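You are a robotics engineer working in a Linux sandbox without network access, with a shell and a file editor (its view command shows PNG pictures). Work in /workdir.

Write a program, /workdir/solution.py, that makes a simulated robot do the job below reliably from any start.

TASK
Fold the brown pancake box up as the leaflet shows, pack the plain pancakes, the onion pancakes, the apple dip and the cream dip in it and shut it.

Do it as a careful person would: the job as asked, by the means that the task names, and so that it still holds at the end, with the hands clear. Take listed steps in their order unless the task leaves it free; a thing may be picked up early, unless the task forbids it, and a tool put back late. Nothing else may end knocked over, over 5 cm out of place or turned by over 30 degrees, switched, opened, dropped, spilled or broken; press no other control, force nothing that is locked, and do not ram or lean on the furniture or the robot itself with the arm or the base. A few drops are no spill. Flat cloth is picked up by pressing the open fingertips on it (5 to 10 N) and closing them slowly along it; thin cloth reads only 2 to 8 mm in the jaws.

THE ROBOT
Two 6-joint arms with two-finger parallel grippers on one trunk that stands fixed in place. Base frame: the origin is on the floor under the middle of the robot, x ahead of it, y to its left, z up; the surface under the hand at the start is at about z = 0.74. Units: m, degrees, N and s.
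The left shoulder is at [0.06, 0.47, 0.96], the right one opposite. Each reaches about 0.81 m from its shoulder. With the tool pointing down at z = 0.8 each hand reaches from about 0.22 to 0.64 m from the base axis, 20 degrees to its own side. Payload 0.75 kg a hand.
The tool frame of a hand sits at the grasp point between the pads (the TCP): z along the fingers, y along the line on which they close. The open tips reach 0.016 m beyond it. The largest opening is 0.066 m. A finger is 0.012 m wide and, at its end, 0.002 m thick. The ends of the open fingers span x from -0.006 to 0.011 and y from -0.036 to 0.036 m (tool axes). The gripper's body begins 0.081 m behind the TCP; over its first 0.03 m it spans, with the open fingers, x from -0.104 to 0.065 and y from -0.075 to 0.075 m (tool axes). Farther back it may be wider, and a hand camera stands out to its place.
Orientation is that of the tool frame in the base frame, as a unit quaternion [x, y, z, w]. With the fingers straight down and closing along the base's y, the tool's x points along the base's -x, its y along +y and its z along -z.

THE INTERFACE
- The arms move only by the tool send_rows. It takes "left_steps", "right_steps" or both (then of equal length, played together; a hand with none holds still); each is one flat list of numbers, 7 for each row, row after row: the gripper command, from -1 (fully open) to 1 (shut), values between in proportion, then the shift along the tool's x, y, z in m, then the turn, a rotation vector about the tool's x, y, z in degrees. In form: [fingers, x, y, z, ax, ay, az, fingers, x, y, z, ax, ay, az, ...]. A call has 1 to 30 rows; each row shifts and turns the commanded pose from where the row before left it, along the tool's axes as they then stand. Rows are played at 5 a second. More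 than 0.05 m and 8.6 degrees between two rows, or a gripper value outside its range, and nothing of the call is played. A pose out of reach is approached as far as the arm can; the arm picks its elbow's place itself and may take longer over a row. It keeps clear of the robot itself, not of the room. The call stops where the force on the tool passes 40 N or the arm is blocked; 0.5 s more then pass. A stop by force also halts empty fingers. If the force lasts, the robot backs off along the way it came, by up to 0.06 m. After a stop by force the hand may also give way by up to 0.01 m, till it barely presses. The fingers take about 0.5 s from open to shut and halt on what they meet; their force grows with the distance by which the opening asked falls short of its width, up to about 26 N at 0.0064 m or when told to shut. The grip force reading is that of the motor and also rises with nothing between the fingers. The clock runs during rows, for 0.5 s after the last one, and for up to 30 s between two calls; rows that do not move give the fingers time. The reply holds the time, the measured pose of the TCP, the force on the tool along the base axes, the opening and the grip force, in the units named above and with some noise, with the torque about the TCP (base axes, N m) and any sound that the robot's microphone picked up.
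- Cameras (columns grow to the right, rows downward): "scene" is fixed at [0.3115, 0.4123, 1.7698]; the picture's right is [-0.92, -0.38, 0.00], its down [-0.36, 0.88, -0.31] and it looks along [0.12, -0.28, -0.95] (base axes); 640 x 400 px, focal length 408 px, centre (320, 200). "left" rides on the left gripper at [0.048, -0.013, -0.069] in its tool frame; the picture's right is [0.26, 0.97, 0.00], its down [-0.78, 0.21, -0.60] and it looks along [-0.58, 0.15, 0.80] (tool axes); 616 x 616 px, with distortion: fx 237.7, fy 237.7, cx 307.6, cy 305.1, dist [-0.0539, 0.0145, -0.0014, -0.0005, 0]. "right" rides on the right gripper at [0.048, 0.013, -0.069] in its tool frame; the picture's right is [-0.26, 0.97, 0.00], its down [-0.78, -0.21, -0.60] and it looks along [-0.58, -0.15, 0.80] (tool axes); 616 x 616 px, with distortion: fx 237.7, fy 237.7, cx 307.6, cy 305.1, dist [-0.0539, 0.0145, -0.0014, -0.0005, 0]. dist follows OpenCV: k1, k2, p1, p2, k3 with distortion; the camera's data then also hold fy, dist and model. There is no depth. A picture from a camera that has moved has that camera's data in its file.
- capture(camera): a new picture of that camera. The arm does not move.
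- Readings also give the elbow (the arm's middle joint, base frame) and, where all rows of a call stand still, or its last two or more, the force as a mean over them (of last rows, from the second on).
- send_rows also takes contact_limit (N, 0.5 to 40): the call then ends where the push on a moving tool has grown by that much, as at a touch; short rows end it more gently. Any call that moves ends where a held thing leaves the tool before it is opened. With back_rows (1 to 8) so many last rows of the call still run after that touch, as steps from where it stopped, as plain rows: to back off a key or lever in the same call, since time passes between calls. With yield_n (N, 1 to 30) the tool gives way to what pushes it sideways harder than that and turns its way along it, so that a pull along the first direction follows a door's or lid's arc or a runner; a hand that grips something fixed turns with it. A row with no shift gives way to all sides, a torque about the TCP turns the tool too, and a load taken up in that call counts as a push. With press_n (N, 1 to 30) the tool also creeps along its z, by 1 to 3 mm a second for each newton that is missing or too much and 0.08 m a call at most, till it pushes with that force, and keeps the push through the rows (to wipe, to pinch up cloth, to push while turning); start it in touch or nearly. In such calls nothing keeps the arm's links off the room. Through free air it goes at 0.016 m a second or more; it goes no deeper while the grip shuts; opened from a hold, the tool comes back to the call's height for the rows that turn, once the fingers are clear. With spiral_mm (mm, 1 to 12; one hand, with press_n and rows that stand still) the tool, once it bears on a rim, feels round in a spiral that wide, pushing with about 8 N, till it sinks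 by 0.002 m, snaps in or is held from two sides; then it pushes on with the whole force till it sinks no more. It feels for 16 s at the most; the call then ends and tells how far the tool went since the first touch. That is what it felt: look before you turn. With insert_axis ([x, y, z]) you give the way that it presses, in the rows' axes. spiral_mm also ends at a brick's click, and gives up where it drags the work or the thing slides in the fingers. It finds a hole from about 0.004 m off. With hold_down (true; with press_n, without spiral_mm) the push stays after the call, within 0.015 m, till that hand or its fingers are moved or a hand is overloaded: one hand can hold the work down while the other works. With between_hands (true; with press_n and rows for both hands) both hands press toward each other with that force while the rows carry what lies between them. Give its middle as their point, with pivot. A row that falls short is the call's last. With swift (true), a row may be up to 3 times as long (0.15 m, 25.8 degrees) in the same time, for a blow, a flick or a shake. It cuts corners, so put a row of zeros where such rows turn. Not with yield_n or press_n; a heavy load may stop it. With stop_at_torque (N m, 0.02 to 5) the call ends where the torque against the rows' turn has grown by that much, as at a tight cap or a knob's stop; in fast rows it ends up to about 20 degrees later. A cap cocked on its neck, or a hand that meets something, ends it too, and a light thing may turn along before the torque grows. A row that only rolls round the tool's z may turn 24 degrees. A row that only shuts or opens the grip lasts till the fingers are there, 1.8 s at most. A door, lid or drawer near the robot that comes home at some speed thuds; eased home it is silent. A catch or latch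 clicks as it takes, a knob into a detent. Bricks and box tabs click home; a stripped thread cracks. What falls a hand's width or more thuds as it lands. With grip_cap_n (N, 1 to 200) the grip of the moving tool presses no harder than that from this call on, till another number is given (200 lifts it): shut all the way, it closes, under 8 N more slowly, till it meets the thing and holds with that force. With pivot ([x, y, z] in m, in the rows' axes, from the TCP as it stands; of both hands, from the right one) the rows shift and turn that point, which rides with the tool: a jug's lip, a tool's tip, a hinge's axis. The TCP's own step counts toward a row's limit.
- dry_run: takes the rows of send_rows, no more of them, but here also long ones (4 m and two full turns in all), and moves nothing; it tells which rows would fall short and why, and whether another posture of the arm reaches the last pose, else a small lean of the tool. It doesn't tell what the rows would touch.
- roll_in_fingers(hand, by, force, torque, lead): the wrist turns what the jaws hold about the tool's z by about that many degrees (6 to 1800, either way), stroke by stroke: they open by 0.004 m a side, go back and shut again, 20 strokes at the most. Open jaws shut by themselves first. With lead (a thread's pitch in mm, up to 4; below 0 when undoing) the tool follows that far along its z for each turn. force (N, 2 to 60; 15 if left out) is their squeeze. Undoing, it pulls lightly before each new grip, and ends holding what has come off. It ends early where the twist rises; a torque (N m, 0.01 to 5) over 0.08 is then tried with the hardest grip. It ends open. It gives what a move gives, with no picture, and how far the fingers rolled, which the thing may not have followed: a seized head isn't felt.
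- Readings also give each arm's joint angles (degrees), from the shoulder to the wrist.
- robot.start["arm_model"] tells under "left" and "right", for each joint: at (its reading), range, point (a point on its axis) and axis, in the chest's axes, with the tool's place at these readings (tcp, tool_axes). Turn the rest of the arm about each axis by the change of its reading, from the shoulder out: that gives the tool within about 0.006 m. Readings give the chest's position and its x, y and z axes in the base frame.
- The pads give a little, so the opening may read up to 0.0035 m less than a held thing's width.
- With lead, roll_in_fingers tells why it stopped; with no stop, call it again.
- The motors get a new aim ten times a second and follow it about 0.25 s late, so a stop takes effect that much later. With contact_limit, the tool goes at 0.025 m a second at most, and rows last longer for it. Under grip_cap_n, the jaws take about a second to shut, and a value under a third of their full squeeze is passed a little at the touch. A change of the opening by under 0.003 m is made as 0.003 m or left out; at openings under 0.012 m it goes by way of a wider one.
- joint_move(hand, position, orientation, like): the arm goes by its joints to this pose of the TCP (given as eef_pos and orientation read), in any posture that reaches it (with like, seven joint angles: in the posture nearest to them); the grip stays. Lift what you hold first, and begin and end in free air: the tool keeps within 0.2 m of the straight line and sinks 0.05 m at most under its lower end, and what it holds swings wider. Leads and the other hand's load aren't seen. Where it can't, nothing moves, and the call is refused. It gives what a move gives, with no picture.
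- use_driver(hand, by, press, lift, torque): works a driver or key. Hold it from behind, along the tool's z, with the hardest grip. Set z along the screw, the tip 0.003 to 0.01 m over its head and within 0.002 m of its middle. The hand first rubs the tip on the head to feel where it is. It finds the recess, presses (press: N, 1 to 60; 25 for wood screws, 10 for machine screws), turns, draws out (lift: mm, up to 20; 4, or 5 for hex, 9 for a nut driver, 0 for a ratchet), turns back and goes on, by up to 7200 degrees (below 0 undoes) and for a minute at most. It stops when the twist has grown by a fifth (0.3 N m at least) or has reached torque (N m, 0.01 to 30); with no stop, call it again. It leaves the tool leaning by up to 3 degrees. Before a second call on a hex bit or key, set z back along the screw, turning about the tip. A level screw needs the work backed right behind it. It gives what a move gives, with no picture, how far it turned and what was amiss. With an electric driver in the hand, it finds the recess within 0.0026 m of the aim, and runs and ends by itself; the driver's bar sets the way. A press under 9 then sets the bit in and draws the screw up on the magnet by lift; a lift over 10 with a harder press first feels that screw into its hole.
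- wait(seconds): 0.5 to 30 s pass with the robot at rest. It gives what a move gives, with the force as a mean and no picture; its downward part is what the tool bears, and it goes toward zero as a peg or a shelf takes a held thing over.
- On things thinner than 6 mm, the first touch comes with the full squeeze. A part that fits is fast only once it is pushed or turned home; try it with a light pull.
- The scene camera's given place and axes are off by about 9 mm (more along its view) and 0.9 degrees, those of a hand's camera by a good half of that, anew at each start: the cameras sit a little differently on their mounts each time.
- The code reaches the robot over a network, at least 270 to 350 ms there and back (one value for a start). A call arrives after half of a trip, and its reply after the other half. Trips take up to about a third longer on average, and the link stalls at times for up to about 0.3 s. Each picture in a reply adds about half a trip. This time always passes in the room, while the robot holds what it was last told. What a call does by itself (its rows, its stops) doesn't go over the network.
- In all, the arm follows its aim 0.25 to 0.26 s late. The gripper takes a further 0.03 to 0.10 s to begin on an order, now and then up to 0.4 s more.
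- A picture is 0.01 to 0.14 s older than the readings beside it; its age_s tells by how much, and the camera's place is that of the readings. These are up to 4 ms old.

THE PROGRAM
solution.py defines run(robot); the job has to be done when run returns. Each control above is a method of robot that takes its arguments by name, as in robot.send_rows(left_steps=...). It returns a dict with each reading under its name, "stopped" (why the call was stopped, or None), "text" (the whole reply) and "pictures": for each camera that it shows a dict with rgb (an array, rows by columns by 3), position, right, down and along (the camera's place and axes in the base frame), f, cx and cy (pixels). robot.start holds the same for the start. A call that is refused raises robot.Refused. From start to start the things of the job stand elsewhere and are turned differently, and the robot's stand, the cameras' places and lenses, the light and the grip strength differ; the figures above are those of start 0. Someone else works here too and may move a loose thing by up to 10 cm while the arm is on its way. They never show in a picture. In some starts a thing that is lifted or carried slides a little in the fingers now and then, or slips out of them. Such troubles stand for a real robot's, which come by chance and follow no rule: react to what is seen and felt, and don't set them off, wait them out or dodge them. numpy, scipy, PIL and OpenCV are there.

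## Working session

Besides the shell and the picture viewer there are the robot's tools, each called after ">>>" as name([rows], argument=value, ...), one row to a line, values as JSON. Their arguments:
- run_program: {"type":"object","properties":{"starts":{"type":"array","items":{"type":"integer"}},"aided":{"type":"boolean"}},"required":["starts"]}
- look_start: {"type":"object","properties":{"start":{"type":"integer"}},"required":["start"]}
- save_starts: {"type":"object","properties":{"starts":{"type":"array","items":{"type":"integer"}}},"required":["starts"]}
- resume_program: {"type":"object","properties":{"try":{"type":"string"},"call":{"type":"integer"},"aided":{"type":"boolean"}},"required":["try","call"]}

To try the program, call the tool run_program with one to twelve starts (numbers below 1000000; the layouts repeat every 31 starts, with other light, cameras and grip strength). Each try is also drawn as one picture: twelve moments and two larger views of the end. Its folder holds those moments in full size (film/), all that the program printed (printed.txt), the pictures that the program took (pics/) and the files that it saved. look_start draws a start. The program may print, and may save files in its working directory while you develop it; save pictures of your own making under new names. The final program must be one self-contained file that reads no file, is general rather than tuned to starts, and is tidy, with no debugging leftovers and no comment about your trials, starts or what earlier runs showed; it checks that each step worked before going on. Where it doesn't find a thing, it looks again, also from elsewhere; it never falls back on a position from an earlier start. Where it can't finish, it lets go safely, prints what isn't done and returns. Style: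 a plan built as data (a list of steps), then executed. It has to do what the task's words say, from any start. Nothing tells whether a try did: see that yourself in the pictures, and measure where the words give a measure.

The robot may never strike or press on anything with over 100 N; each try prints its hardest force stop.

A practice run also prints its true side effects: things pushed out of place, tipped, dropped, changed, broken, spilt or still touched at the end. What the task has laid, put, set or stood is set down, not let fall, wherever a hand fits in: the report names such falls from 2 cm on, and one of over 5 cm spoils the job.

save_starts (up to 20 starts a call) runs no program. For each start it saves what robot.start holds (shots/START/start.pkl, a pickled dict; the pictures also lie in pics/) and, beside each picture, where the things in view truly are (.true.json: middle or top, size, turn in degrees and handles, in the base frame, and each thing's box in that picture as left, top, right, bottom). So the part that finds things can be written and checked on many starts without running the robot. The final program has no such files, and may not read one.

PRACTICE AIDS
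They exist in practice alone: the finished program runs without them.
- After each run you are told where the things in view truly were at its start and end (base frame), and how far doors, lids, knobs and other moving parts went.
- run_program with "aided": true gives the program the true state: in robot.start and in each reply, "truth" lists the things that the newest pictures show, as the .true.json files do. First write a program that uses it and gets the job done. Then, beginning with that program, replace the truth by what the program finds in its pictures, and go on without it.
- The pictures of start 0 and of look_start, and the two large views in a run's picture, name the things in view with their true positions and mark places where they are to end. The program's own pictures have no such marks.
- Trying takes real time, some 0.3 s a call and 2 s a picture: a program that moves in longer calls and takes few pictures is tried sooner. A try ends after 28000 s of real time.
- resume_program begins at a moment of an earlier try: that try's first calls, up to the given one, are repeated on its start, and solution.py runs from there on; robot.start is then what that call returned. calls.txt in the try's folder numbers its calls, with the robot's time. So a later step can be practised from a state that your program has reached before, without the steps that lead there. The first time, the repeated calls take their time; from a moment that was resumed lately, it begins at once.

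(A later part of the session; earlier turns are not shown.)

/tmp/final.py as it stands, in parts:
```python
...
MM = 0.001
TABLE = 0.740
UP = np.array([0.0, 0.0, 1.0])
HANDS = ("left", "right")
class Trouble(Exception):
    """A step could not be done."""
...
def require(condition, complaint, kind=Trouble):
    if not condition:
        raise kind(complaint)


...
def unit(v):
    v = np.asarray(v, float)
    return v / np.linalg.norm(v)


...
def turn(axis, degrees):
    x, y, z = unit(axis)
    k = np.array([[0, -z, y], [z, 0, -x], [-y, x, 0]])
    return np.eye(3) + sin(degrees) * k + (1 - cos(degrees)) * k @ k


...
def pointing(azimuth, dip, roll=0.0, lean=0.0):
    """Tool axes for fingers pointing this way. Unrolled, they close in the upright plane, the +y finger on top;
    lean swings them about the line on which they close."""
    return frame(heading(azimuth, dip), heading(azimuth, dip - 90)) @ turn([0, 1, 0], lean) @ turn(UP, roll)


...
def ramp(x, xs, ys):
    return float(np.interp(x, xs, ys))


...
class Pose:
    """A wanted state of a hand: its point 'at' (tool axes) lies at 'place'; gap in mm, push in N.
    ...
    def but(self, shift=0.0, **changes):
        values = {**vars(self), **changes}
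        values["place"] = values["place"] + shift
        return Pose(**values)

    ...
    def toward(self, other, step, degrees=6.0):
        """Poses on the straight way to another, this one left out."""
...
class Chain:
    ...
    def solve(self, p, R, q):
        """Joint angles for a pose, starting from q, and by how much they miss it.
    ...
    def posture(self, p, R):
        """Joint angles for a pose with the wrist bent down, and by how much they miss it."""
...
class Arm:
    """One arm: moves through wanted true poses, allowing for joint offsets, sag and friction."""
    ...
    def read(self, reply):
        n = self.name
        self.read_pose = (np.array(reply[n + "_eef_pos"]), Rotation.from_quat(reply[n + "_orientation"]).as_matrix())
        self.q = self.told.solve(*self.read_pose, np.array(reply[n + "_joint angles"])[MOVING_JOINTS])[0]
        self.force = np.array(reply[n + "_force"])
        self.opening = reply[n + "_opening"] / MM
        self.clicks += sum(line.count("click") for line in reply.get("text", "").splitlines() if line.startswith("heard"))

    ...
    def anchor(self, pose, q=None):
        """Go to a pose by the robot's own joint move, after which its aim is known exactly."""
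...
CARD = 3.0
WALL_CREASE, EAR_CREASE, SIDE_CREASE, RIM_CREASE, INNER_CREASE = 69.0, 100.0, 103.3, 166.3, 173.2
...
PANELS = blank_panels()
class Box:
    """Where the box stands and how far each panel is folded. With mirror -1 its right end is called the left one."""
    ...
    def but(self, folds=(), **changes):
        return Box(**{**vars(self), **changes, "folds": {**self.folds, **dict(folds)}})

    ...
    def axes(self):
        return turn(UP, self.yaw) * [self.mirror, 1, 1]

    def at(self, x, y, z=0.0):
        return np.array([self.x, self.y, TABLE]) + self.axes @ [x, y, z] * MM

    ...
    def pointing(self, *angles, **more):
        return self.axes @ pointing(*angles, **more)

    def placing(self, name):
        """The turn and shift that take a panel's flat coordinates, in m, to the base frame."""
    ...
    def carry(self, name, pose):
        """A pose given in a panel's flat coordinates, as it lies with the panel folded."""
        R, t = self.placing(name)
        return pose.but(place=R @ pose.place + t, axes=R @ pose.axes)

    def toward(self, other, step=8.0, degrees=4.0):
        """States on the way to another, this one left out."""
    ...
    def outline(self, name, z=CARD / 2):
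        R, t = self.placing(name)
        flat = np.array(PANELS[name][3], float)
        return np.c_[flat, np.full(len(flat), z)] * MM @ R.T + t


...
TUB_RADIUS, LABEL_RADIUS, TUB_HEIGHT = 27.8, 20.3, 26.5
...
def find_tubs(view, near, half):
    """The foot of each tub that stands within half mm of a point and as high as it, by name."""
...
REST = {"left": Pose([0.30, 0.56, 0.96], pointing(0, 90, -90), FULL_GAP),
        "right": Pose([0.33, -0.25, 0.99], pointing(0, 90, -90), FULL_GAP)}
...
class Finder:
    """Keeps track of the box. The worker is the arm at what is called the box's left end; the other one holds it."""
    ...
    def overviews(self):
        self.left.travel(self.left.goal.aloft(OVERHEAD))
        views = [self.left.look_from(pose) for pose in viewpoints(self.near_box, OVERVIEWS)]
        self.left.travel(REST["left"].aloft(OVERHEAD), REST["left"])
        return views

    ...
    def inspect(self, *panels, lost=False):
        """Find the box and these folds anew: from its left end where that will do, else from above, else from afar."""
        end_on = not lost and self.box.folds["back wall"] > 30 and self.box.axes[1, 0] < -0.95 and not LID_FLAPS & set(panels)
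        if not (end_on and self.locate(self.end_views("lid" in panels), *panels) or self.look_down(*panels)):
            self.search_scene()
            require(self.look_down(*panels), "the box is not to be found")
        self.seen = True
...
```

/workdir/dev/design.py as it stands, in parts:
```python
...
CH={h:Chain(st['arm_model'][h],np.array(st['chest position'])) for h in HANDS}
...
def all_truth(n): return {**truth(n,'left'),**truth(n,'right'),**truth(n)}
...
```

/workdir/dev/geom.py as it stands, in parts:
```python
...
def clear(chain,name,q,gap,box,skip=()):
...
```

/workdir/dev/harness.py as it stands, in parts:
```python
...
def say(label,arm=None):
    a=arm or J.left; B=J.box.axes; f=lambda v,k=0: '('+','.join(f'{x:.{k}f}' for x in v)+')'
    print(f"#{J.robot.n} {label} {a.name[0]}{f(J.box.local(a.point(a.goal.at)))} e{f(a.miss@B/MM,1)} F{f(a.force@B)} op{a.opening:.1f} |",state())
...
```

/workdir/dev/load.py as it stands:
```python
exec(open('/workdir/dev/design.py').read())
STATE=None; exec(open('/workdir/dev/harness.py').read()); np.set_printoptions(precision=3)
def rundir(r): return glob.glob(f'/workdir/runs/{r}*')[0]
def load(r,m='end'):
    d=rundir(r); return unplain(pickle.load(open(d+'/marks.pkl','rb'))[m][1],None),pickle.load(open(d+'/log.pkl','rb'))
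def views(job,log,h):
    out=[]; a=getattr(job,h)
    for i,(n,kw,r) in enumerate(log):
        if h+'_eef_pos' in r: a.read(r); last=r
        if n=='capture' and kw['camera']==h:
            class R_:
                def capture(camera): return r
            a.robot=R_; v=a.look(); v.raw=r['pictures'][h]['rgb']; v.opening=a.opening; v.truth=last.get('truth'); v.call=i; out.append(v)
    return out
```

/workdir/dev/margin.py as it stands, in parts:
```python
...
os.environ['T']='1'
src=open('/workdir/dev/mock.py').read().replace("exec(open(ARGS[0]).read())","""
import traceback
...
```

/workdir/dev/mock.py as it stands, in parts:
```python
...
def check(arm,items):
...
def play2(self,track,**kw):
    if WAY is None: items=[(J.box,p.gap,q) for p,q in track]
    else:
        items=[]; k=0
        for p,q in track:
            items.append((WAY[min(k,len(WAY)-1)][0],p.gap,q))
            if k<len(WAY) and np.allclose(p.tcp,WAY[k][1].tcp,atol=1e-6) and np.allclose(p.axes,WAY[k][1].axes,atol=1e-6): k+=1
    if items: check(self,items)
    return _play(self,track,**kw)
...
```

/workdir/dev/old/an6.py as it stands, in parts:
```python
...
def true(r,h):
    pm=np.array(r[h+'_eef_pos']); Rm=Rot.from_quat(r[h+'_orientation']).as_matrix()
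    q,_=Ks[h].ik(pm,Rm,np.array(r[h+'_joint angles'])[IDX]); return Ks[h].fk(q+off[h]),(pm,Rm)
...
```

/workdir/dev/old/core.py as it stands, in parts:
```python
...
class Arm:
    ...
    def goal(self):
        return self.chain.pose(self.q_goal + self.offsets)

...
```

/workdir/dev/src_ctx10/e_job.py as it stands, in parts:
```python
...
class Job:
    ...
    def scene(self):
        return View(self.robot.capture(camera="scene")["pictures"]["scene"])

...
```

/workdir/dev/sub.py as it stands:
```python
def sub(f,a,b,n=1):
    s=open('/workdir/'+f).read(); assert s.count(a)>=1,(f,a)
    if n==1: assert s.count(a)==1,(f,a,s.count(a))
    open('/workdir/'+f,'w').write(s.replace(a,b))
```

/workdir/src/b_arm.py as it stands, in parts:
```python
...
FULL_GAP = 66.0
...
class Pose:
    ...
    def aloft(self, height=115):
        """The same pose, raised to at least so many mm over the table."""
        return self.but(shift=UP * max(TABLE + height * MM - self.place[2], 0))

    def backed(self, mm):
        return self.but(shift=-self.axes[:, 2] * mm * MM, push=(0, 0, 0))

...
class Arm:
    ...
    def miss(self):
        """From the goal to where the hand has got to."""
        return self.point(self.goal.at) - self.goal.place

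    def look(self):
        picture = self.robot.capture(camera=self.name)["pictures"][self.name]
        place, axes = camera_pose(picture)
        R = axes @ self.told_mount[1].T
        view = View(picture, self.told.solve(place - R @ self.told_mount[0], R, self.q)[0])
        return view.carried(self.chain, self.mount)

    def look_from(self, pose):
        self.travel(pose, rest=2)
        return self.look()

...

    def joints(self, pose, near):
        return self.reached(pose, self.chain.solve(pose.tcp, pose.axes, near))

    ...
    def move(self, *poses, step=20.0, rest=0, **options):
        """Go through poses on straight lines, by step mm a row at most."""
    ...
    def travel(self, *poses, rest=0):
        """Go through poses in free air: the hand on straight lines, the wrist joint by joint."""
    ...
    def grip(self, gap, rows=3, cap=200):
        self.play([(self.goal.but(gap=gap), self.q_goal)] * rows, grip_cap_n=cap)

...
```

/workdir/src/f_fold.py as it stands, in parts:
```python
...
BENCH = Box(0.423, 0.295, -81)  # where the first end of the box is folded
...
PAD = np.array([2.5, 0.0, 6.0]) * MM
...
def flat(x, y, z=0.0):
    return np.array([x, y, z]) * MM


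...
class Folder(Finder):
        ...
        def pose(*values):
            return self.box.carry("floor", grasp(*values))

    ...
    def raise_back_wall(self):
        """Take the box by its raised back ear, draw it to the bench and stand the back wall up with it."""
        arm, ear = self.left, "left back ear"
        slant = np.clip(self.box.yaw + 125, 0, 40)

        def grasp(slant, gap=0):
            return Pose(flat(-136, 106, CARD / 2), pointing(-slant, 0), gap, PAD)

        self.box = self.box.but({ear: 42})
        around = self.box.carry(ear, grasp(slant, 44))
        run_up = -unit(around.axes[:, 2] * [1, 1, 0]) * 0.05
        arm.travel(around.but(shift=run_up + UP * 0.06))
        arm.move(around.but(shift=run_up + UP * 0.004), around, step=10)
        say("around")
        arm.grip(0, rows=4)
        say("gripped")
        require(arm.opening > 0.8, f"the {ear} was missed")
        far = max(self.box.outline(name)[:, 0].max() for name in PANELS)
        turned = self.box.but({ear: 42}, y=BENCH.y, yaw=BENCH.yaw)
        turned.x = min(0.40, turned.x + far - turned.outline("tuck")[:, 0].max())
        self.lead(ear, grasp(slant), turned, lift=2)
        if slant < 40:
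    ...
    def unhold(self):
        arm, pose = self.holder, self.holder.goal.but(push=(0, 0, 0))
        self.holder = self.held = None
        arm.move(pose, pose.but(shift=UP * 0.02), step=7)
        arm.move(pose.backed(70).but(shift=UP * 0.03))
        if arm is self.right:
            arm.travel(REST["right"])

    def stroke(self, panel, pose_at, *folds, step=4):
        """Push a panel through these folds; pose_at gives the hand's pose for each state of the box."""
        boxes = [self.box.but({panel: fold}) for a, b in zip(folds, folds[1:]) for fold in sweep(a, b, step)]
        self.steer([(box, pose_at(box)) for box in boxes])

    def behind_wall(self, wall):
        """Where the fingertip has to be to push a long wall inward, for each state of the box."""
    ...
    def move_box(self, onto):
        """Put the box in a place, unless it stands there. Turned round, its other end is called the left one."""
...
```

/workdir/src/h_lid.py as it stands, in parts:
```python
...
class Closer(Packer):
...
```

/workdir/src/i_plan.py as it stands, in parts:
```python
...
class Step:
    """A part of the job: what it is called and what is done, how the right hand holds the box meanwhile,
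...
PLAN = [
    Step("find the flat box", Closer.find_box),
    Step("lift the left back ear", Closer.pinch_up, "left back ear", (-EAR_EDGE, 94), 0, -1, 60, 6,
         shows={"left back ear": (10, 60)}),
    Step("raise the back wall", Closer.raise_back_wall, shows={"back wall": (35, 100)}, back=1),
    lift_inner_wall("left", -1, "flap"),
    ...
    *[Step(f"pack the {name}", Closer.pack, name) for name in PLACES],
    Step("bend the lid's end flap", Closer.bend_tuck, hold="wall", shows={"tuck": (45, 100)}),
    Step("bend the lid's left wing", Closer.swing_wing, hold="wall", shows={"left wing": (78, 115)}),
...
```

View /tmp/m.png

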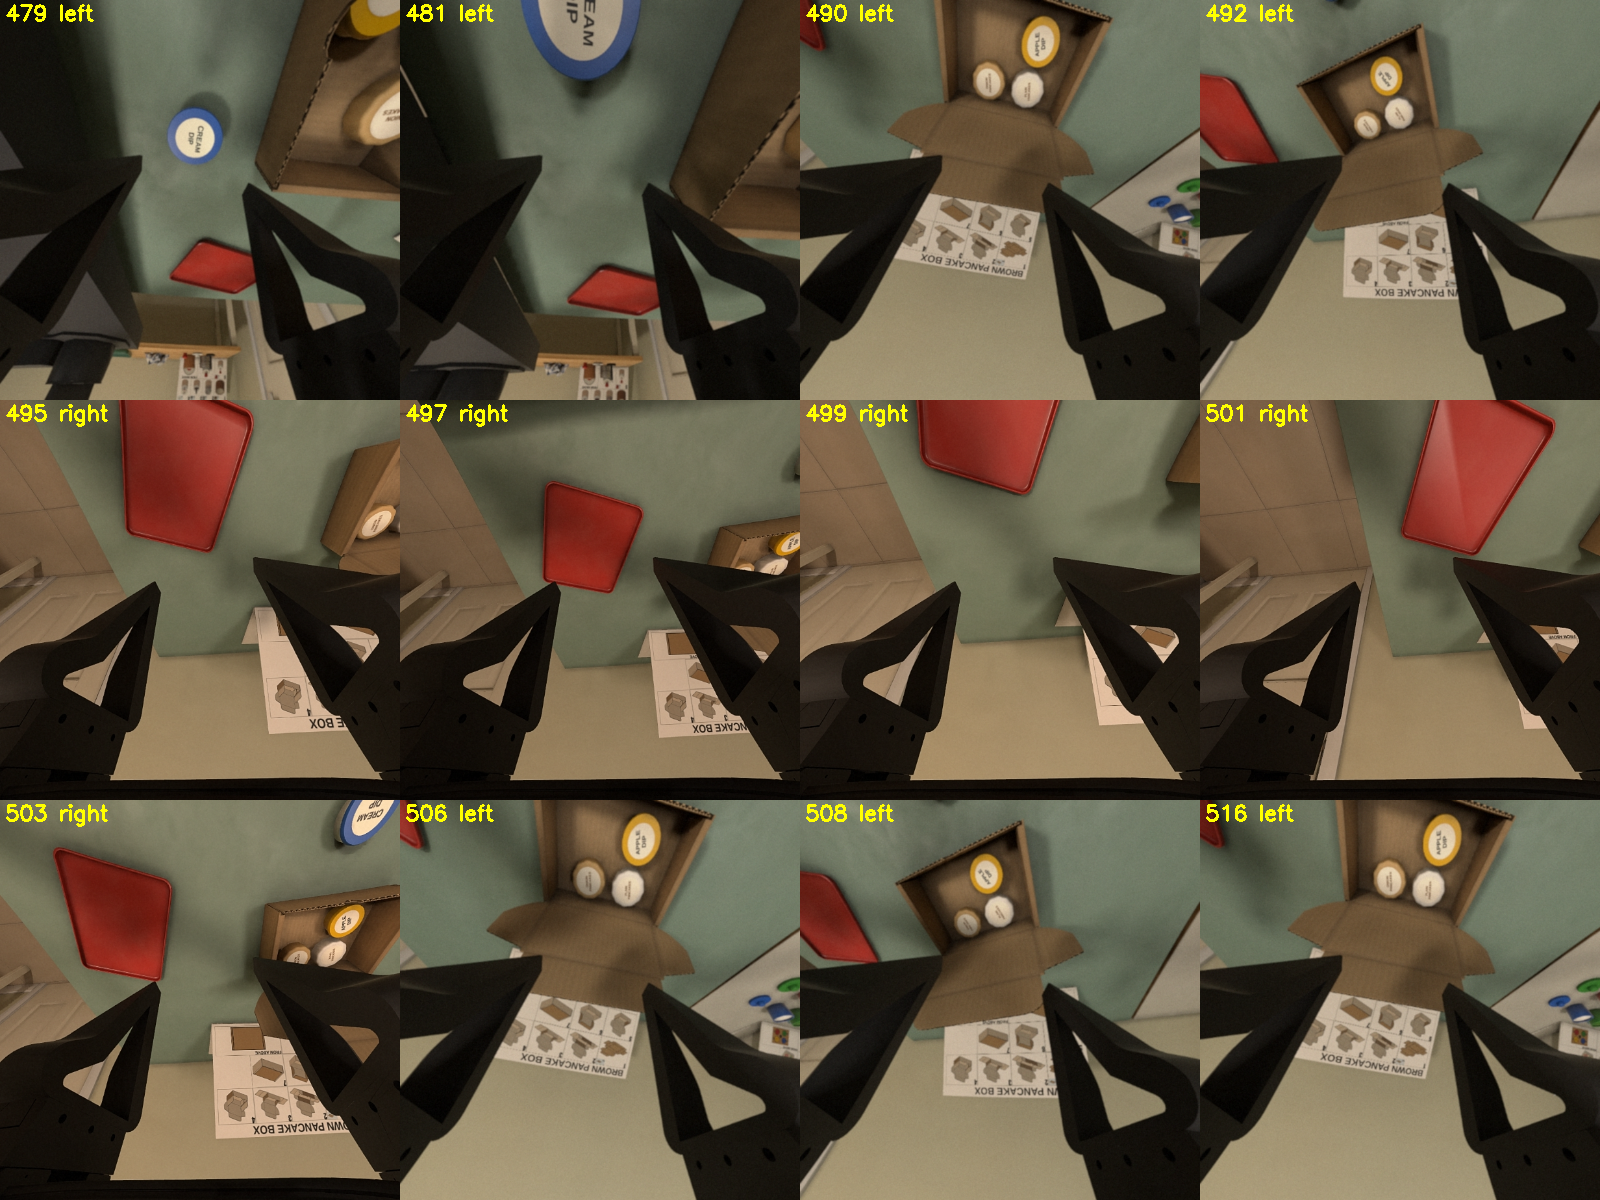

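```bash
cd /workdir && cat dev/stubs.py; cat dev/design.py; sed -n 1,60p dev/geom.py | cut -c1-220; python3 - <<'E'
import json,glob
for n in range(20):
    f=glob.glob(f'/workdir/shots/{n}/pics/*scene.true.json')
    if not f: continue
    T=json.load(open(f[0])); T=T if isinstance(T,list) else T.get('things',T)
    d={t['name']:t for t in T}
    b=d.get('brown pancake box'); t=d.get('small red tray')
    print(n,b and (b['centre'][:2],b['yaw']),t and (t['centre'][:2],t['yaw']))
E
```

```text
Finder.locate=lambda *a,**k: True
def search(v,box,*a): return box,1
def _found(s): s.calibrated=True
PLAN[0].action=_found
Arm.look=lambda s: None
_req=require
def require(c,why):
    if not c and not re.search('slipped|missed|stands at|click',why): raise Trouble(why)
def find_tubs(v,near,half):
    if half==200:
        T=all_truth(NOW); return {k:np.array([*T[k]['centre'][:2],0.744]) for k in NAMES if k in T}
    if half==100: return {k:J.box.at(*PLACES[k],CARD) for k in NAMES}
    return {k:near for k in NAMES}
import glob,pickle,warnings,json,time,sys
warnings.filterwarnings('ignore')
for f in sorted(glob.glob('/workdir/src/[a-y]_*.py')): exec(open(f).read())
exec(open('/workdir/dev/geom.py').read())
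np.set_printoptions(precision=3,suppress=True,linewidth=200)
st=pickle.load(open('/workdir/shots/13/start.pkl','rb'))
CH={h:Chain(st['arm_model'][h],np.array(st['chest position'])) for h in HANDS}
def truth(n,cam='scene'): return {t['name']:t for t in json.load(open(f'/workdir/shots/{n}/pics/000_{cam}.true.json'))['things']}
def true_box(n):
    b=truth(n)['brown pancake box']; return Box(*b['centre'][:2],b['yaw'])
STARTS=[true_box(n) for n in range(20)]
def all_truth(n): return {**truth(n,'left'),**truth(n,'right'),**truth(n)}
NAMES=['plain pancakes','onion pancakes','apple dip','cream dip']
# offline clearance checks (exec after the sources)
def hand_cloud(name,gap):
    P=[];tag=[]
    for s in (-1,1):
        for z in np.r_[np.arange(16,-50,-4.),-50,-65,-80]:
            k=min(1,(16-z)/66); x0,x1=-2.5-26.5*k,7.5+21.5*k; yi=gap/2+4*k; yo=gap/2+1.5+25.5*k
            for x in np.linspace(x0,x1,3+int(k*4)):
                for y in (yi,yo): P.append((x,s*y,z)); tag.append('tip' if z>-25 else 'finger')
    def block(x,y,z,t):
        for a in sweep(*x,13):
            for b in sweep(*y,13):
                for c in sweep(*z,14): P.append((a,b,c)); tag.append(t)
    block((-25,25),(-75,75),(-108,-81),'rail'); cy=-13 if name=='left' else 13
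    block((40,65),(cy-15,cy+15),(-95,-68),'cam'); block((-104,-60),(-25,25),(-150,-100),'d405'); block((-30,30),(-30,30),(-215,-120),'body')
    return np.array(P)*MM,np.array(tag)
_cl={}
def arm_cloud(chain,name,q,gap):
    k=(name,round(gap/2)*2)
    if k not in _cl: _cl[k]=hand_cloud(name,k[1])
    P,tag=_cl[k]; p,R,pts,ax=chain.links(q); W=P@R.T+p
    u=ax[4]; v=np.cross(ax[3],u)
    F=np.array([pts[4]+(pts[2]-pts[4])*t+0.03*(a*u+b*v) for t in np.linspace(0,1,14) for a,b in ((1,0),(-1,0),(0,1),(0,-1))])
    return np.vstack([W,F]),np.r_[tag,['forearm']*len(F)]
def panel_dist(box,name,W):
    R,t=box.placing(name); L=(W-t)@R/MM; poly=np.array(PANELS[name][3],float); a=poly; b=np.roll(poly,-1,0); e=b-a
    ok=(e**2).sum(1)>1e-9; a,b,e=a[ok],b[ok],e[ok]
    d=L[:,None,:2]-a; tt=np.clip((d*e).sum(2)/(e**2).sum(1),0,1); dist=np.linalg.norm(d-tt[...,None]*e,axis=2).min(1)
    y=L[:,None,1]; cr=((a[:,1]>y)!=(b[:,1]>y))&(L[:,None,0]<a[:,0]+(y-a[:,1])*e[:,0]/np.where(e[:,1]==0,1e-9,e[:,1]))
    dist[cr.sum(1)%2==1]=0
    return np.hypot(dist,np.maximum(np.abs(L[:,2]-1.5)-1.5,0))
def clear(chain,name,q,gap,box,skip=()):
    W,tag=arm_cloud(chain,name,q,gap); out={}
    for n in PANELS:
        d=panel_dist(box,n,W); d[(tag=='tip')&(n in skip)]=999; i=d.argmin(); out[n]=(d[i],tag[i])
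    z=np.where(tag=='tip',9,W[:,2]); i=z.argmin(); out['table']=((z[i]-TABLE)/MM,tag[i])
    g=np.maximum(W[:,0]-0.177,W[:,2]-0.85); i=g.argmin(); out['guard']=(g[i]/MM,tag[i])
    e=np.where(W[:,1]<0.48,0.62+(W[:,2]-TABLE)*0.35-W[:,0],9); i=e.argmin(); out['easel']=(e[i]/MM,tag[i])
    out['shoulder']=((np.linalg.norm(chain.links(q)[2][4,:2]-chain.points[0,:2])-0.16)/MM,'wrist')
    return out
def show(chain,name,poses,boxes,bend=1,skip=(),lim=12,labels=None,quiet=False):
    q=None; worst=999; lines=[]; Q=[]
    for i,(p,b) in enumerate(zip(poses,boxes)):
        q,m=chain.posture(p.tcp,p.axes) if q is None else chain.solve(p.tcp,p.axes,q); Q.append(q)
        c=clear(chain,name,q,p.gap,b,skip) if not quiet else {}
        lines.append(f"{labels[i] if labels is not None else i:>5.0f} q {q.round(0).astype(int)} {'MISS %.3f'%m if m>.002 else ''} "+' '.join(f'{k}:{v[0]:.0f}({v[1]})' for k,v in c.items() if v[0]<lim))
        if m>.002: worst=-99
    Q=np.array(Q); margin=min(worst,(Q-chain.limits[:,0]).min(),(chain.limits[:,1]-Q).min(),np.abs(Q[:,4]).min(),Q[:,2].min()-20)
    if not quiet: print('\n'.join(lines))
    return margin
0 ([0.316, 0.241], -58.0) ([0.341, -0.148], 105.0)
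1 ([0.343, 0.303], -124.0) ([0.377, -0.099], 27.0)
2 ([0.328, 0.255], -89.0) ([0.433, -0.107], -22.0)
3 ([0.397, 0.256], -79.0) ([0.462, -0.069], -69.0)
4 ([0.337, 0.255], -106.0) ([0.411, -0.179], -168.0)
5 ([0.386, 0.268], -78.0) ([0.495, -0.106], -90.0)
6 ([0.304, 0.177], -73.0) ([0.424, -0.253], -71.0)
7 ([0.345, 0.21], -85.0) ([0.466, -0.165], -23.0)
8 ([0.349, 0.262], -79.0) ([0.491, -0.084], 75.0)
9 ([0.449, 0.344], -56.0) ([0.528, -0.047], -4.0)
10 ([0.309, 0.284], -107.0) ([0.446, -0.081], -58.0)
11 ([0.35, 0.166], -55.0) ([0.508, -0.212], -71.0)
12 ([0.397, 0.232], -76.0) None
13 ([0.341, 0.166], -86.0) ([0.528, -0.171], 86.0)
14 ([0.439, 0.222], -56.0) ([0.415, -0.107], 82.0)
15 ([0.382, 0.226], -58.0) None
16 ([0.336, 0.235], -92.0) None
17 ([0.369, 0.235], -69.0) ([0.517, -0.137], 77.0)
18 ([0.329, 0.253], -112.0) ([0.346, -0.116], -81.0)
19 ([0.376, 0.162], -65.0) None
```

```bash
cd /workdir && cat > dev/reach2.py <<'E'
exec(open('/workdir/dev/design.py').read())
ch=CH['left']; print(ch.limits, ch.points[0])
ear='left back ear'
def margin(poses):
    q=None; worst=(99,'')
    for i,p in enumerate(poses):
        q,m=ch.posture(p.tcp,p.axes) if q is None else ch.solve(p.tcp,p.axes,q)
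        if m>.002: return (-1,f'miss@{i}')
        for v,t in [((q-ch.limits[:,0]).min(),'lo%d'%(q-ch.limits[:,0]).argmin()),((ch.limits[:,1]-q).min(),'hi%d'%(ch.limits[:,1]-q).argmin()),(abs(q[4]),'q5'),(q[2],'elbow')]:
            if v<worst[0]: worst=(round(v),f'{t}@{i}')
    return worst
def poses(box,slant):
    g=Pose(flat(-136,106,1.5),pointing(-slant,0),44,PAD); box=box.but({ear:42})
    around=box.carry(ear,g); ru=-unit(around.axes[:,2]*[1,1,0])*.05
    far=max(box.outline(n)[:,0].max() for n in PANELS)
    t=box.but(y=BENCH.y,yaw=BENCH.yaw); t.x=min(.40,t.x+far-t.outline('tuck')[:,0].max())
    return [around.but(shift=ru+UP*.06),around.but(shift=ru),around]+[b.carry(ear,g) for b in box.toward(t,30,12)],around
for x,y,yaw in [(.432,.36,-84),(.449,.344,-56),(.46,.38,-60),(.46,.38,-80),(.46,.38,-100),(.44,.38,-115),(.40,.36,-100),(.40,.34,-125),(.343,.303,-124),(.397,.256,-79),(.46,.25,-90),(.46,.2,-100),(.46,.16,-80),(.42,.2,-125),(.44,.222,-56),(.3,.177,-73),(.3,.38,-60),(.3,.38,-100),(.3,.15,-55),(.3,.15,-120)]:
    b=Box(x,y,yaw); a=poses(b,0)[1].place; d=a[:2]-ch.points[0,:2]
    print((x,y,yaw),'r%.3f az%.0f'%(np.hypot(*d),np.degrees(np.arctan2(d[1],d[0]))),'rule',np.clip(yaw+125,0,40),[(s,*margin(poses(b,s)[0])) for s in (40,30,20,10,0,-15)])
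E
python3 dev/reach2.py
```

```text
[[-173.5  173.5]
 [-102.5   68.5]
 [   3.5  176.5]
 [-173.5  173.5]
 [-103.5  124.5]
 [-173.5  173.5]] [0.06  0.47  0.912]
(0.432, 0.36, -84) r0.465 az3 rule 40 [(40, -1, 'miss@0'), (30, -1, 'miss@0'), (20, 0, 'hi1@1'), (10, 10, 'hi1@1'), (0, 17, 'hi1@1'), (-15, 25, 'hi1@1')]
(0.449, 0.344, -56) r0.408 az5 rule 40 [(40, 5, 'hi1@5'), (30, 12, 'hi1@5'), (20, 18, 'hi1@5'), (10, 23, 'hi1@5'), (0, 28, 'hi1@5'), (-15, 32, 'hi1@5')]
(0.46, 0.38, -60) r0.435 az10 rule 40 [(40, 0, 'hi1@1'), (30, 8, 'hi1@1'), (20, 16, 'hi1@1'), (10, 23, 'hi1@1'), (0, 28, 'hi1@6'), (-15, 32, 'hi1@6')]
(0.46, 0.38, -80) r0.485 az6 rule 40 [(40, -1, 'miss@0'), (30, -1, 'miss@0'), (20, 0, 'hi1@0'), (10, 6, 'hi1@1'), (0, 15, 'hi1@1'), (-15, 24, 'hi1@2')]
(0.46, 0.38, -100) r0.527 az2 rule 25 [(40, -1, 'miss@0'), (30, -1, 'miss@0'), (20, -1, 'miss@0'), (10, -1, 'miss@0'), (0, 0, 'hi1@0'), (-15, 10, 'hi1@1')]
(0.44, 0.38, -115) r0.530 az-2 rule 10 [(40, -1, 'miss@0'), (30, -1, 'miss@0'), (20, -1, 'miss@0'), (10, -1, 'miss@0'), (0, -1, 'miss@0'), (-15, 0, 'hi1@1')]
(0.4, 0.36, -100) r0.467 az-0 rule 25 [(40, -1, 'miss@0'), (30, -1, 'miss@0'), (20, -1, 'miss@0'), (10, 1, 'hi1@1'), (0, 10, 'hi1@1'), (-15, 20, 'hi1@1')]
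(0.4, 0.34, -125) r0.507 az-10 rule 0 [(40, -1, 'miss@0'), (30, -1, 'miss@0'), (20, -1, 'miss@0'), (10, -1, 'miss@0'), (0, -1, 'miss@0'), (-15, 4, 'hi1@1')]
(0.343, 0.303, -124) r0.458 az-15 rule 1 [(40, -1, 'miss@0'), (30, -1, 'miss@0'), (20, -1, 'miss@0'), (10, 0, 'hi1@1'), (0, 7, 'hi1@1'), (-15, 17, 'hi1@1')]
(0.397, 0.256, -79) r0.423 az-9 rule 40 [(40, 0, 'hi1@1'), (30, 10, 'hi1@1'), (20, 17, 'hi1@1'), (10, 24, 'hi1@4'), (0, 28, 'hi1@4'), (-15, 32, 'hi1@4')]
(0.46, 0.25, -90) r0.515 az-10 rule 35 [(40, -1, 'miss@0'), (30, -1, 'miss@0'), (20, 0, 'hi1@0'), (10, 5, 'hi1@1'), (0, 14, 'hi1@1'), (-15, 22, 'hi1@2')]
(0.46, 0.2, -100) r0.551 az-17 rule 25 [(40, -1, 'miss@0'), (30, -1, 'miss@0'), (20, -1, 'miss@0'), (10, 0, 'hi1@0'), (0, 5, 'hi1@1'), (-15, 16, 'hi1@2')]
(0.46, 0.16, -80) r0.511 az-19 rule 40 [(40, -1, 'miss@0'), (30, 0, 'hi1@1'), (20, 9, 'hi1@1'), (10, 17, 'hi5@0'), (0, 23, 'hi1@2'), (-15, 28, 'hi1@2')]
(0.42, 0.2, -125) r0.567 az-24 rule 0 [(40, -1, 'miss@0'), (30, -1, 'miss@0'), (20, -1, 'miss@0'), (10, -1, 'miss@0'), (0, -1, 'miss@0'), (-15, 2, 'hi1@1')]
(0.44, 0.222, -56) r0.406 az-12 rule 40 [(40, 5, 'hi1@5'), (30, 12, 'hi1@5'), (20, 18, 'hi1@5'), (10, 23, 'hi1@5'), (0, 28, 'hi1@5'), (-15, 30, 'hi2@0')]
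(0.3, 0.177, -73) r0.335 az-25 rule 40 [(40, 19, 'hi1@6'), (30, 24, 'hi1@6'), (20, 29, 'hi1@6'), (10, 33, 'hi1@6'), (0, 34, 'hi2@0'), (-15, 20, 'hi2@0')]
(0.3, 0.38, -60) r0.278 az15 rule 40 [(40, 20, 'hi1@1'), (30, 25, 'hi1@1'), (20, 30, 'hi1@1'), (10, 34, 'hi1@5'), (0, 37, 'hi1@5'), (-15, 30, 'hi2@0')]
(0.3, 0.38, -100) r0.367 az3 rule 25 [(40, 0, 'hi4@0'), (30, 5, 'hi1@1'), (20, 12, 'hi1@1'), (10, 18, 'hi1@1'), (0, 23, 'hi1@1'), (-15, 29, 'hi1@1')]
(0.3, 0.15, -55) r0.298 az-31 rule 40 [(40, 22, 'hi1@7'), (30, 27, 'hi1@7'), (20, 29, 'hi2@0'), (10, 20, 'hi2@0'), (0, 11, 'hi2@0'), (-15, 0, 'hi3@2')]
(0.3, 0.15, -120) r0.475 az-34 rule 5 [(40, -1, 'miss@0'), (30, -1, 'miss@0'), (20, 0, 'hi1@1'), (10, 8, 'hi1@1'), (0, 16, 'hi1@1'), (-15, 25, 'hi1@2')]
```

```bash
cd /workdir && grep -n "in box" runs/068_start12/printed.txt runs/06[3-7]*/printed.txt | cut -c1-250; cat > src/g_pack.py <<'E'


# ---------------------------------------------------------------- packing

COUNTER = Box(0.425, 0.205, -86)  # where the box is filled and shut
HANDOVER = np.array([0.287, 0.12, TABLE])  # where a tub is left for the hand that stows it
PLACES = {"plain pancakes": (-35, 35), "onion pancakes": (35, 35), "apple dip": (-35, -29), "cream dip": (35, -29)}
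TRAY_LOOKS = [(0.42, -0.14), (0.31, -0.14), (0.52, -0.17), (0.40, -0.28), (0.36, -0.02)]
TRAY_FLOOR, CARRY_HEIGHT = 4, 78  # mm
SOFT_GRIP = 4  # N
STAND_FRONT, STAND_TOP = 0.178, 0.85  # the space that the robot keeps clear round its stand
SWINGS = sorted(range(-180, 180, 20), key=abs)
# Points on an open hand, in tool axes: the fingers, their rail and the two cameras.
HAND = MM * np.array(
    [(2.5 + x * (5 + 25 * k), side * y, 16 - 66 * k)
     for k in np.linspace(0, 1, 12) for x in (-1, 0, 1) for y in (33, 34.5 + 25.5 * k) for side in (-1, 1)]
    + [(x, y, -81) for x in (-25, 25) for y in range(-75, 76, 25)]
    + [(x, y, z) for x, z in [(40, -68), (65, -68), (-60, -100), (-104, -100), (-104, -150)] for y in (-28, 0, 28)])


def tub_grasp(foot, axes, gap=FULL_GAP):
    return Pose(foot + UP * 0.018, axes, gap, PAD)


class Packer(Folder):
    def tub_views(self):
        """Pictures, taken as they are needed, of the tray and round it, the table before the box, and its inside."""
        for x, y in TRAY_LOOKS:
            view = self.right.look_from(Pose([x, y, 0.96], pointing(10, 85, -90), FULL_GAP))
            yield view, np.array([x, y, TABLE + TRAY_FLOOR * MM])
        self.right.travel(REST["right"])
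        self.left.travel(self.left.goal.aloft(220))
        views = [self.left.look_from(Pose([0.29, y, 0.96], pointing(-80, 85, -90), FULL_GAP)) for y in (0.30, 0.20)]
        for view in views + self.overviews():
            yield view, self.box.at(20, -100, 2)

    def look_for(self, name):
        if name not in self.tubs:
            for view, middle in self.tub_views():
                self.tubs.update(find_tubs(view, middle, 200))
                print("tubs", self.tubs)  # dev
                if name in self.tubs:
                    break
        require(name in self.tubs, f"the {name} is not to be found")
        return self.tubs[name]

    def spot(self, view, name):
        """The foot of a tub that still stands about where it was last seen."""
        near = self.tubs.pop(name)
        found = find_tubs(view, near, 120)
        require(name in found, f"the {name} is no longer there")
        self.tubs[name] = found[name]
        print("spot", name, found[name], round(np.linalg.norm(found[name] - near) / MM))  # dev
        require(np.linalg.norm(found[name] - near) < 15 * MM, f"the {name} has been moved")
        return found[name]

    def place_of(self, name):
        return self.box.at(*PLACES[name], CARD)

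    def packed(self, name):
        return np.linalg.norm(self.look_for(name) - self.place_of(name)) < 15 * MM

    def room(self, pose, name):
        """By how many mm an open hand stays clear of the stand, the box and all tubs but one."""
        points = HAND @ pose.axes.T + pose.tcp
        gaps = [np.maximum(points[:, 0] - STAND_FRONT, points[:, 2] - STAND_TOP) / MM]
        for foot in (foot for other, foot in self.tubs.items() if other != name):
            x, y, z = (points - foot).T / MM
            gaps.append(np.maximum(np.hypot(x, y) - TUB_RADIUS, z - TUB_HEIGHT))
        for panel, (*_, outline) in PANELS.items():
            R, t = self.box.placing(panel)
            local = (points - t) @ R / MM
            gaps.append(np.maximum([*np.min(outline, 0), 0] - local, local - [*np.max(outline, 0), CARD]).max(1))
        return np.min(gaps)

    def free_grasp(self, arm, name, foot, choices):
        """The first of these hand axes that lets an arm get at a tub with ease, else the best that will just do."""
        best, least = None, 0
        for axes in choices:
            poses = [tub_grasp(foot, axes).backed(mm) for mm in (0, 40, 90)]
            ease = min(self.room(pose, name) for pose in poses)
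            ease = ease if ease < least else min(ease, arm.slack(*poses) + 2)
            if ease > 3.5:
                return axes
            if ease > least:
                best, least = axes, ease
        return best

    def pick(self, arm, name, axes):
        """Come down on a tub, looking twice on the way, and take it softly by its sides."""
        grasp = tub_grasp(self.spot(arm.look_from(tub_grasp(self.tubs[name], axes).backed(90)), name), axes)
        arm.move(grasp.backed(90), grasp.backed(40), step=14, rest=2)
        self.spot(arm.look(), name)
        foot = self.tubs.pop(name)
        arm.move(tub_grasp(foot, axes), step=6, rest=1)
        say("around", arm)
        require(arm.miss[2] < 6 * MM, f"a finger has come down on something beside the {name}")
        arm.grip(0, rows=5, cap=SOFT_GRIP)
        say("gripped", arm)
        require(arm.opening > 40, f"the {name} was missed")
        self.carried = (arm, name, foot, axes)

    def put(self, arm, name, foot, axes, height=CARRY_HEIGHT, *via):
        """Carry a tub at this height and set it down."""
        grasp = tub_grasp(foot, axes, 0)
        up, above = arm.goal.aloft(height + 18), grasp.aloft(height + 18)
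        for poses, step in [([up], 10), ([up.but(place=above.place + shift) for shift in via] + [above], 18),
                            ([grasp.but(shift=UP * 0.024)], 9)]:
            arm.move(*poses, step=step, rest=1, laden=True)
            say("carry", arm)
            require(arm.opening > 40, f"the {name} slipped from the fingers")
        arm.move(grasp.but(shift=UP * 0.008), grasp.but(shift=-UP * 0.001), step=3, rest=1, laden=True)
        say("down", arm)
        arm.grip(61.5)
        self.carried, self.tubs[name] = None, foot
        arm.move(arm.goal.backed(90), step=12, rest=1)
        say("off", arm)

    def fetch(self, arm, name):
        """Take a tub from wherever it stands and leave it before the box."""
        def bearing(foot):
            x, y = foot[:2] - arm.chain.points[0, :2]
            return np.degrees(np.arctan2(y, x))

        foot = self.tubs[name]
        dip = ramp(np.linalg.norm(foot[:2] - arm.chain.points[0, :2]), [0.50, 0.62, 0.70], [76, 70, 55])
        aside = ramp(foot[0], [0.36, 0.44], [0, 1]) * ramp(foot[1], [-0.08, 0], [0, 25])
        axes = self.free_grasp(arm, name, foot, (pointing(bearing(foot) - aside + swing, dip, -90)
                                                 for dip in (dip, dip - 15, 90, 105, 120, dip - 30) for swing in SWINGS))
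        require(axes is not None, f"there is no getting at the {name}")
        onto = self.free_grasp(arm, name, HANDOVER, (turn(UP, bearing(HANDOVER) - bearing(foot) + aside + swing) @ axes
                                                     for swing in SWINGS))
        require(onto is not None, f"there is no setting the {name} down before the box")
        if arm is self.left:
            arm.travel(self.beside_box)
        self.pick(arm, name, axes)
        self.put(arm, name, HANDOVER, onto, *[42, flat(0, -120)] * (arm is self.right))

    @property
    def beside_box(self):
        return Pose(self.box.at(-120, -70, 150), self.box.pointing(0, 90, 0), FULL_GAP)

    def stowing_axes(self, name):
        """The left hand's axes for taking a tub, if it can do so as it has to hold it in the box, and for setting it down."""
        foot, onto = self.tubs[name], self.box.pointing(0, 90, 0, 25 * (PLACES[name][1] > 0))
        angle = 80 * (self.box.local(foot)[1] < -WALL_CREASE)
        return self.free_grasp(self.left, name, foot, (turn(UP, angle + swing) @ onto for swing in SWINGS[:9])), onto

    def stow(self, name):
        """The left hand sets a tub into its place in the box."""
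        self.inspect()
        arm, (axes, onto) = self.left, self.stowing_axes(name)
        require(axes is not None, f"there is no getting at the {name}")
        arm.travel(self.beside_box)
        self.pick(arm, name, axes)
        self.put(arm, name, self.place_of(name), onto)
        self.tubs = {other: foot for other, foot in self.tubs.items() if not self.packed(other)}
        self.tubs.update(find_tubs(arm.look(), self.box.at(0, 0, CARD), 100))
        print("in box", {n: self.box.local(p)[:2] for n, p in self.tubs.items()})  # dev
        arm.travel(self.beside_box)

    def pack(self, name):
        self.move_box(COUNTER)
        if self.packed(name):
            return
        if self.tubs[name][1] < HANDOVER[1] - 40 * MM:
            self.fetch(self.right, name)
        self.right.travel(REST["right"])
        if self.stowing_axes(name)[0] is None:
            self.fetch(self.left, name)
            self.left.travel(self.beside_box)
        self.stow(name)
        require(self.packed(name), f"the {name} is not in its place in the box")

    def count_tubs(self):
        for name in PLACES:
            require(self.packed(name), f"the {name} is not in its place in the box")
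E
python3 - <<'E'
exec(open('/workdir/dev/sub.py').read())
sub('src/b_arm.py','''    def joints(self, pose, near):''','''    def slack(self, *poses):
        """By how many degrees the joints stay within their ranges, and the wrist bent, in these poses."""
        solutions = [self.chain.posture(pose.tcp, pose.axes) for pose in poses]
        return min(min(np.abs(q - self.chain.limits.T).min(), q[4] - 15) if miss < 0.002 else -np.inf for q, miss in solutions)

    def joints(self, pose, near):''')
sub('src/f_fold.py','''        slant = np.clip(self.box.yaw + 125, 0, 40)

        def grasp(slant, gap=0):
            return Pose(flat(-136, 106, CARD / 2), pointing(-slant, 0), gap, PAD)

        self.box = self.box.but({ear: 42})
        around = self.box.carry(ear, grasp(slant, 44))
        run_up = -unit(around.axes[:, 2] * [1, 1, 0]) * 0.05
        arm.travel(around.but(shift=run_up + UP * 0.06))
        arm.move(around.but(shift=run_up + UP * 0.004), around, step=10)
''','''
        def grasp(slant, gap=0):
            return Pose(flat(-136, 106, CARD / 2), pointing(-slant, 0), gap, PAD)

        def way_in(slant):
            around = self.box.carry(ear, grasp(slant, 44))
            run_up = -unit(around.axes[:, 2] * [1, 1, 0]) * 0.05
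            return around.but(shift=run_up + UP * 0.06), around.but(shift=run_up + UP * 0.004), around

        self.box = self.box.but({ear: 42})
        slant = next((slant for slant in (40, 30, 20, 10, 0, -10) if arm.slack(*way_in(slant)) > 4), -20)
        arm.travel(way_in(slant)[0])
        arm.move(*way_in(slant)[1:], step=10)
''')
sub('src/i_plan.py','''    Step("bend the lid's end flap"''','''    Step("see that all four tubs are in the box", Closer.count_tubs, back=len(PLACES)),
    Step("bend the lid's end flap"''')
E
cat dev/sub.py
```

```text
runs/068_start12/printed.txt:204:in box {'plain pancakes': array([-35.58,  33.75])}
runs/068_start12/printed.txt:226:in box {'plain pancakes': array([-35.49,  34.76]), 'onion pancakes': array([34.68, 34.5 ])}
runs/068_start12/printed.txt:248:in box {'plain pancakes': array([-36.6 ,  32.88]), 'onion pancakes': array([34.57, 32.46]), 'apple dip': array([-35.26, -28.4 ])}
runs/068_start12/printed.txt:270:in box {'plain pancakes': array([-36.61,  32.88]), 'onion pancakes': array([34.64, 33.47]), 'apple dip': array([-36.26, -28.33]), 'cream dip': array([ 35.99, -27.81])}
runs/065_start18/printed.txt:56:in box {'plain pancakes': array([-36.67,  31.9 ])}
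runs/065_start18/printed.txt:78:in box {'plain pancakes': array([-36.68,  31.89]), 'onion pancakes': array([33.8 , 35.53])}
runs/065_start18/printed.txt:100:in box {'plain pancakes': array([-36.44,  33.06]), 'onion pancakes': array([33.98, 35.36]), 'apple dip': array([-35.32, -27.23])}
runs/065_start18/printed.txt:124:in box {'plain pancakes': array([-35.54,  31.96]), 'onion pancakes': array([33.96, 35.38]), 'cream dip': array([ 34.87, -27.89]), 'apple dip': array([-35.39, -28.25])}
def sub(f,a,b,n=1):
    s=open('/workdir/'+f).read(); assert s.count(a)>=1,(f,a)
    if n==1: assert s.count(a)==1,(f,a,s.count(a))
    open('/workdir/'+f,'w').write(s.replace(a,b))
```

```bash
cd /workdir && python3 - <<'E'
exec(open('/workdir/dev/sub.py').read())
sub('src/g_pack.py','''        if arm is self.left:
            arm.travel(self.beside_box)
        self.pick(arm, name, axes)
        self.put(arm, name, HANDOVER, onto, *[42, flat(0, -120)] * (arm is self.right))
''','''        if arm is self.right:
            self.pick(arm, name, axes)
            self.put(arm, name, HANDOVER, onto, 42, flat(0, -120))
        else:
            arm.travel(self.beside_box)
            self.pick(arm, name, axes)
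            self.put(arm, name, HANDOVER, onto)
            arm.travel(self.beside_box)
''')
sub('src/g_pack.py','''            self.fetch(self.left, name)
            self.left.travel(self.beside_box)
''','''            self.fetch(self.left, name)
''')
sub('dev/mock.py','    if items: check(self,items)','    if items and not os.environ.get("FAST"): check(self,items)')
E
cat > dev/stubs.py <<'E'
Finder.locate=lambda *a,**k: True
def search(v,box,*a): return box,1
def _found(s): s.calibrated=True
PLAN[0].action=_found
Arm.look=lambda s: None
_req=require
def require(c,why,*k):
    if not c and not re.search('slipped|missed|stands at|click|come down',why): raise Trouble(why)
WORLD={}
_put=Packer.put
def put2(s,arm,name,foot,*a): _put(s,arm,name,foot,*a); WORLD[name]=foot
Packer.put=put2
def find_tubs(v,near,half):
    if not WORLD: T=all_truth(NOW); WORLD.update({k:np.array([*T[k]['centre'][:2],0.744]) for k in NAMES if k in T})
    return {k:p for k,p in WORLD.items() if np.abs(p-near).max()<half*MM}
E
cat > ex/moved.py <<'E'
def main(j):
    import os,io,contextlib,copy
    spots=eval(os.environ['P']); name=os.environ.get('NAME','cream dip'); m=j.robot._r
    log=[]; _fg=Packer.free_grasp
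    def fg(s,arm,name,foot,choices):
        cs=list(choices); t=time.time(); a=_fg(s,arm,name,foot,cs); log.append(f"{arm.name[0]}{[i for i,c in enumerate(cs) if c is a]}({time.time()-t:.1f}s)"); return a
    Packer.free_grasp=fg
    for x,y in spots:
        for h in HANDS: getattr(j,h).anchor(REST[h])
        WORLD.clear(); WORLD.update({k:j.place_of(k) for k in NAMES[:NAMES.index(name)]}); WORLD[name]=np.array([x,y,TABLE]); j.tubs=dict(WORLD) if not os.environ.get('SEARCH') else {}; log.clear(); j.carried=None
        out=io.StringIO(); res='ok'
        with contextlib.redirect_stdout(out):
            try: j.pack(name)
            except Trouble as e: res=str(e)
        print((round(x,3),round(y,3)),res,*log,*[l for l in out.getvalue().splitlines() if l.startswith('MOCK')][:1]); [print(l) for l in out.getvalue().splitlines() if l.startswith('  !')]
E
(FAST=1 T=1 P='[(x,y) for x in (.2,.225,.25,.27,.287,.305,.32) for y in (.03,.075,.09,.12,.17,.22)]' python3 dev/mock.py ex/moved.py 069_start20 30 2>&1 | cut -c1-200 > /tmp/a.txt &
FAST=1 T=1 P='[(.269,.198),(.35,.05),(.38,.06),(.45,.06),(.52,.07),(.58,.06),(.611,-.036),(.591,-.116),(.66,-.02),(.70,-.05),(.68,-.15),(.22,-.1),(.25,-.2),(.22,-.25),(.3,-.27),(.5,-.28),(.395,.175),(.39,.14),(.42,.135),(.41,.165),(.39,.135)]' python3 dev/mock.py ex/moved.py 069_start20 30 2>&1 | cut -c1-200 > /tmp/b.txt; wait); cat /tmp/a.txt /tmp/b.txt
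```

```text
Traceback (most recent call last):
  File "/workdir/dev/mock.py", line 81, in <module>
    job,L=load(ARGS[1],ARGS[2]); n=NOW=int(ARGS[1].split('start')[1])%31; s0=pickle.load(open(f'/workdir/shots/{n}/start.pkl','rb')); m=Mock(s0); R_=Logged(m,0); J=job; J.robot=R_
                                                                                         ~~~~^^^^^^^^^^^^^^^^^^^^^^^^^^^^^^^^^^^^^^
FileNotFoundError: [Errno 2] No such file or directory: '/workdir/shots/20/start.pkl'
Traceback (most recent call last):
  File "/workdir/dev/mock.py", line 81, in <module>
    job,L=load(ARGS[1],ARGS[2]); n=NOW=int(ARGS[1].split('start')[1])%31; s0=pickle.load(open(f'/workdir/shots/{n}/start.pkl','rb')); m=Mock(s0); R_=Logged(m,0); J=job; J.robot=R_
                                                                                         ~~~~^^^^^^^^^^^^^^^^^^^^^^^^^^^^^^^^^^^^^^
FileNotFoundError: [Errno 2] No such file or directory: '/workdir/shots/20/start.pkl'
```

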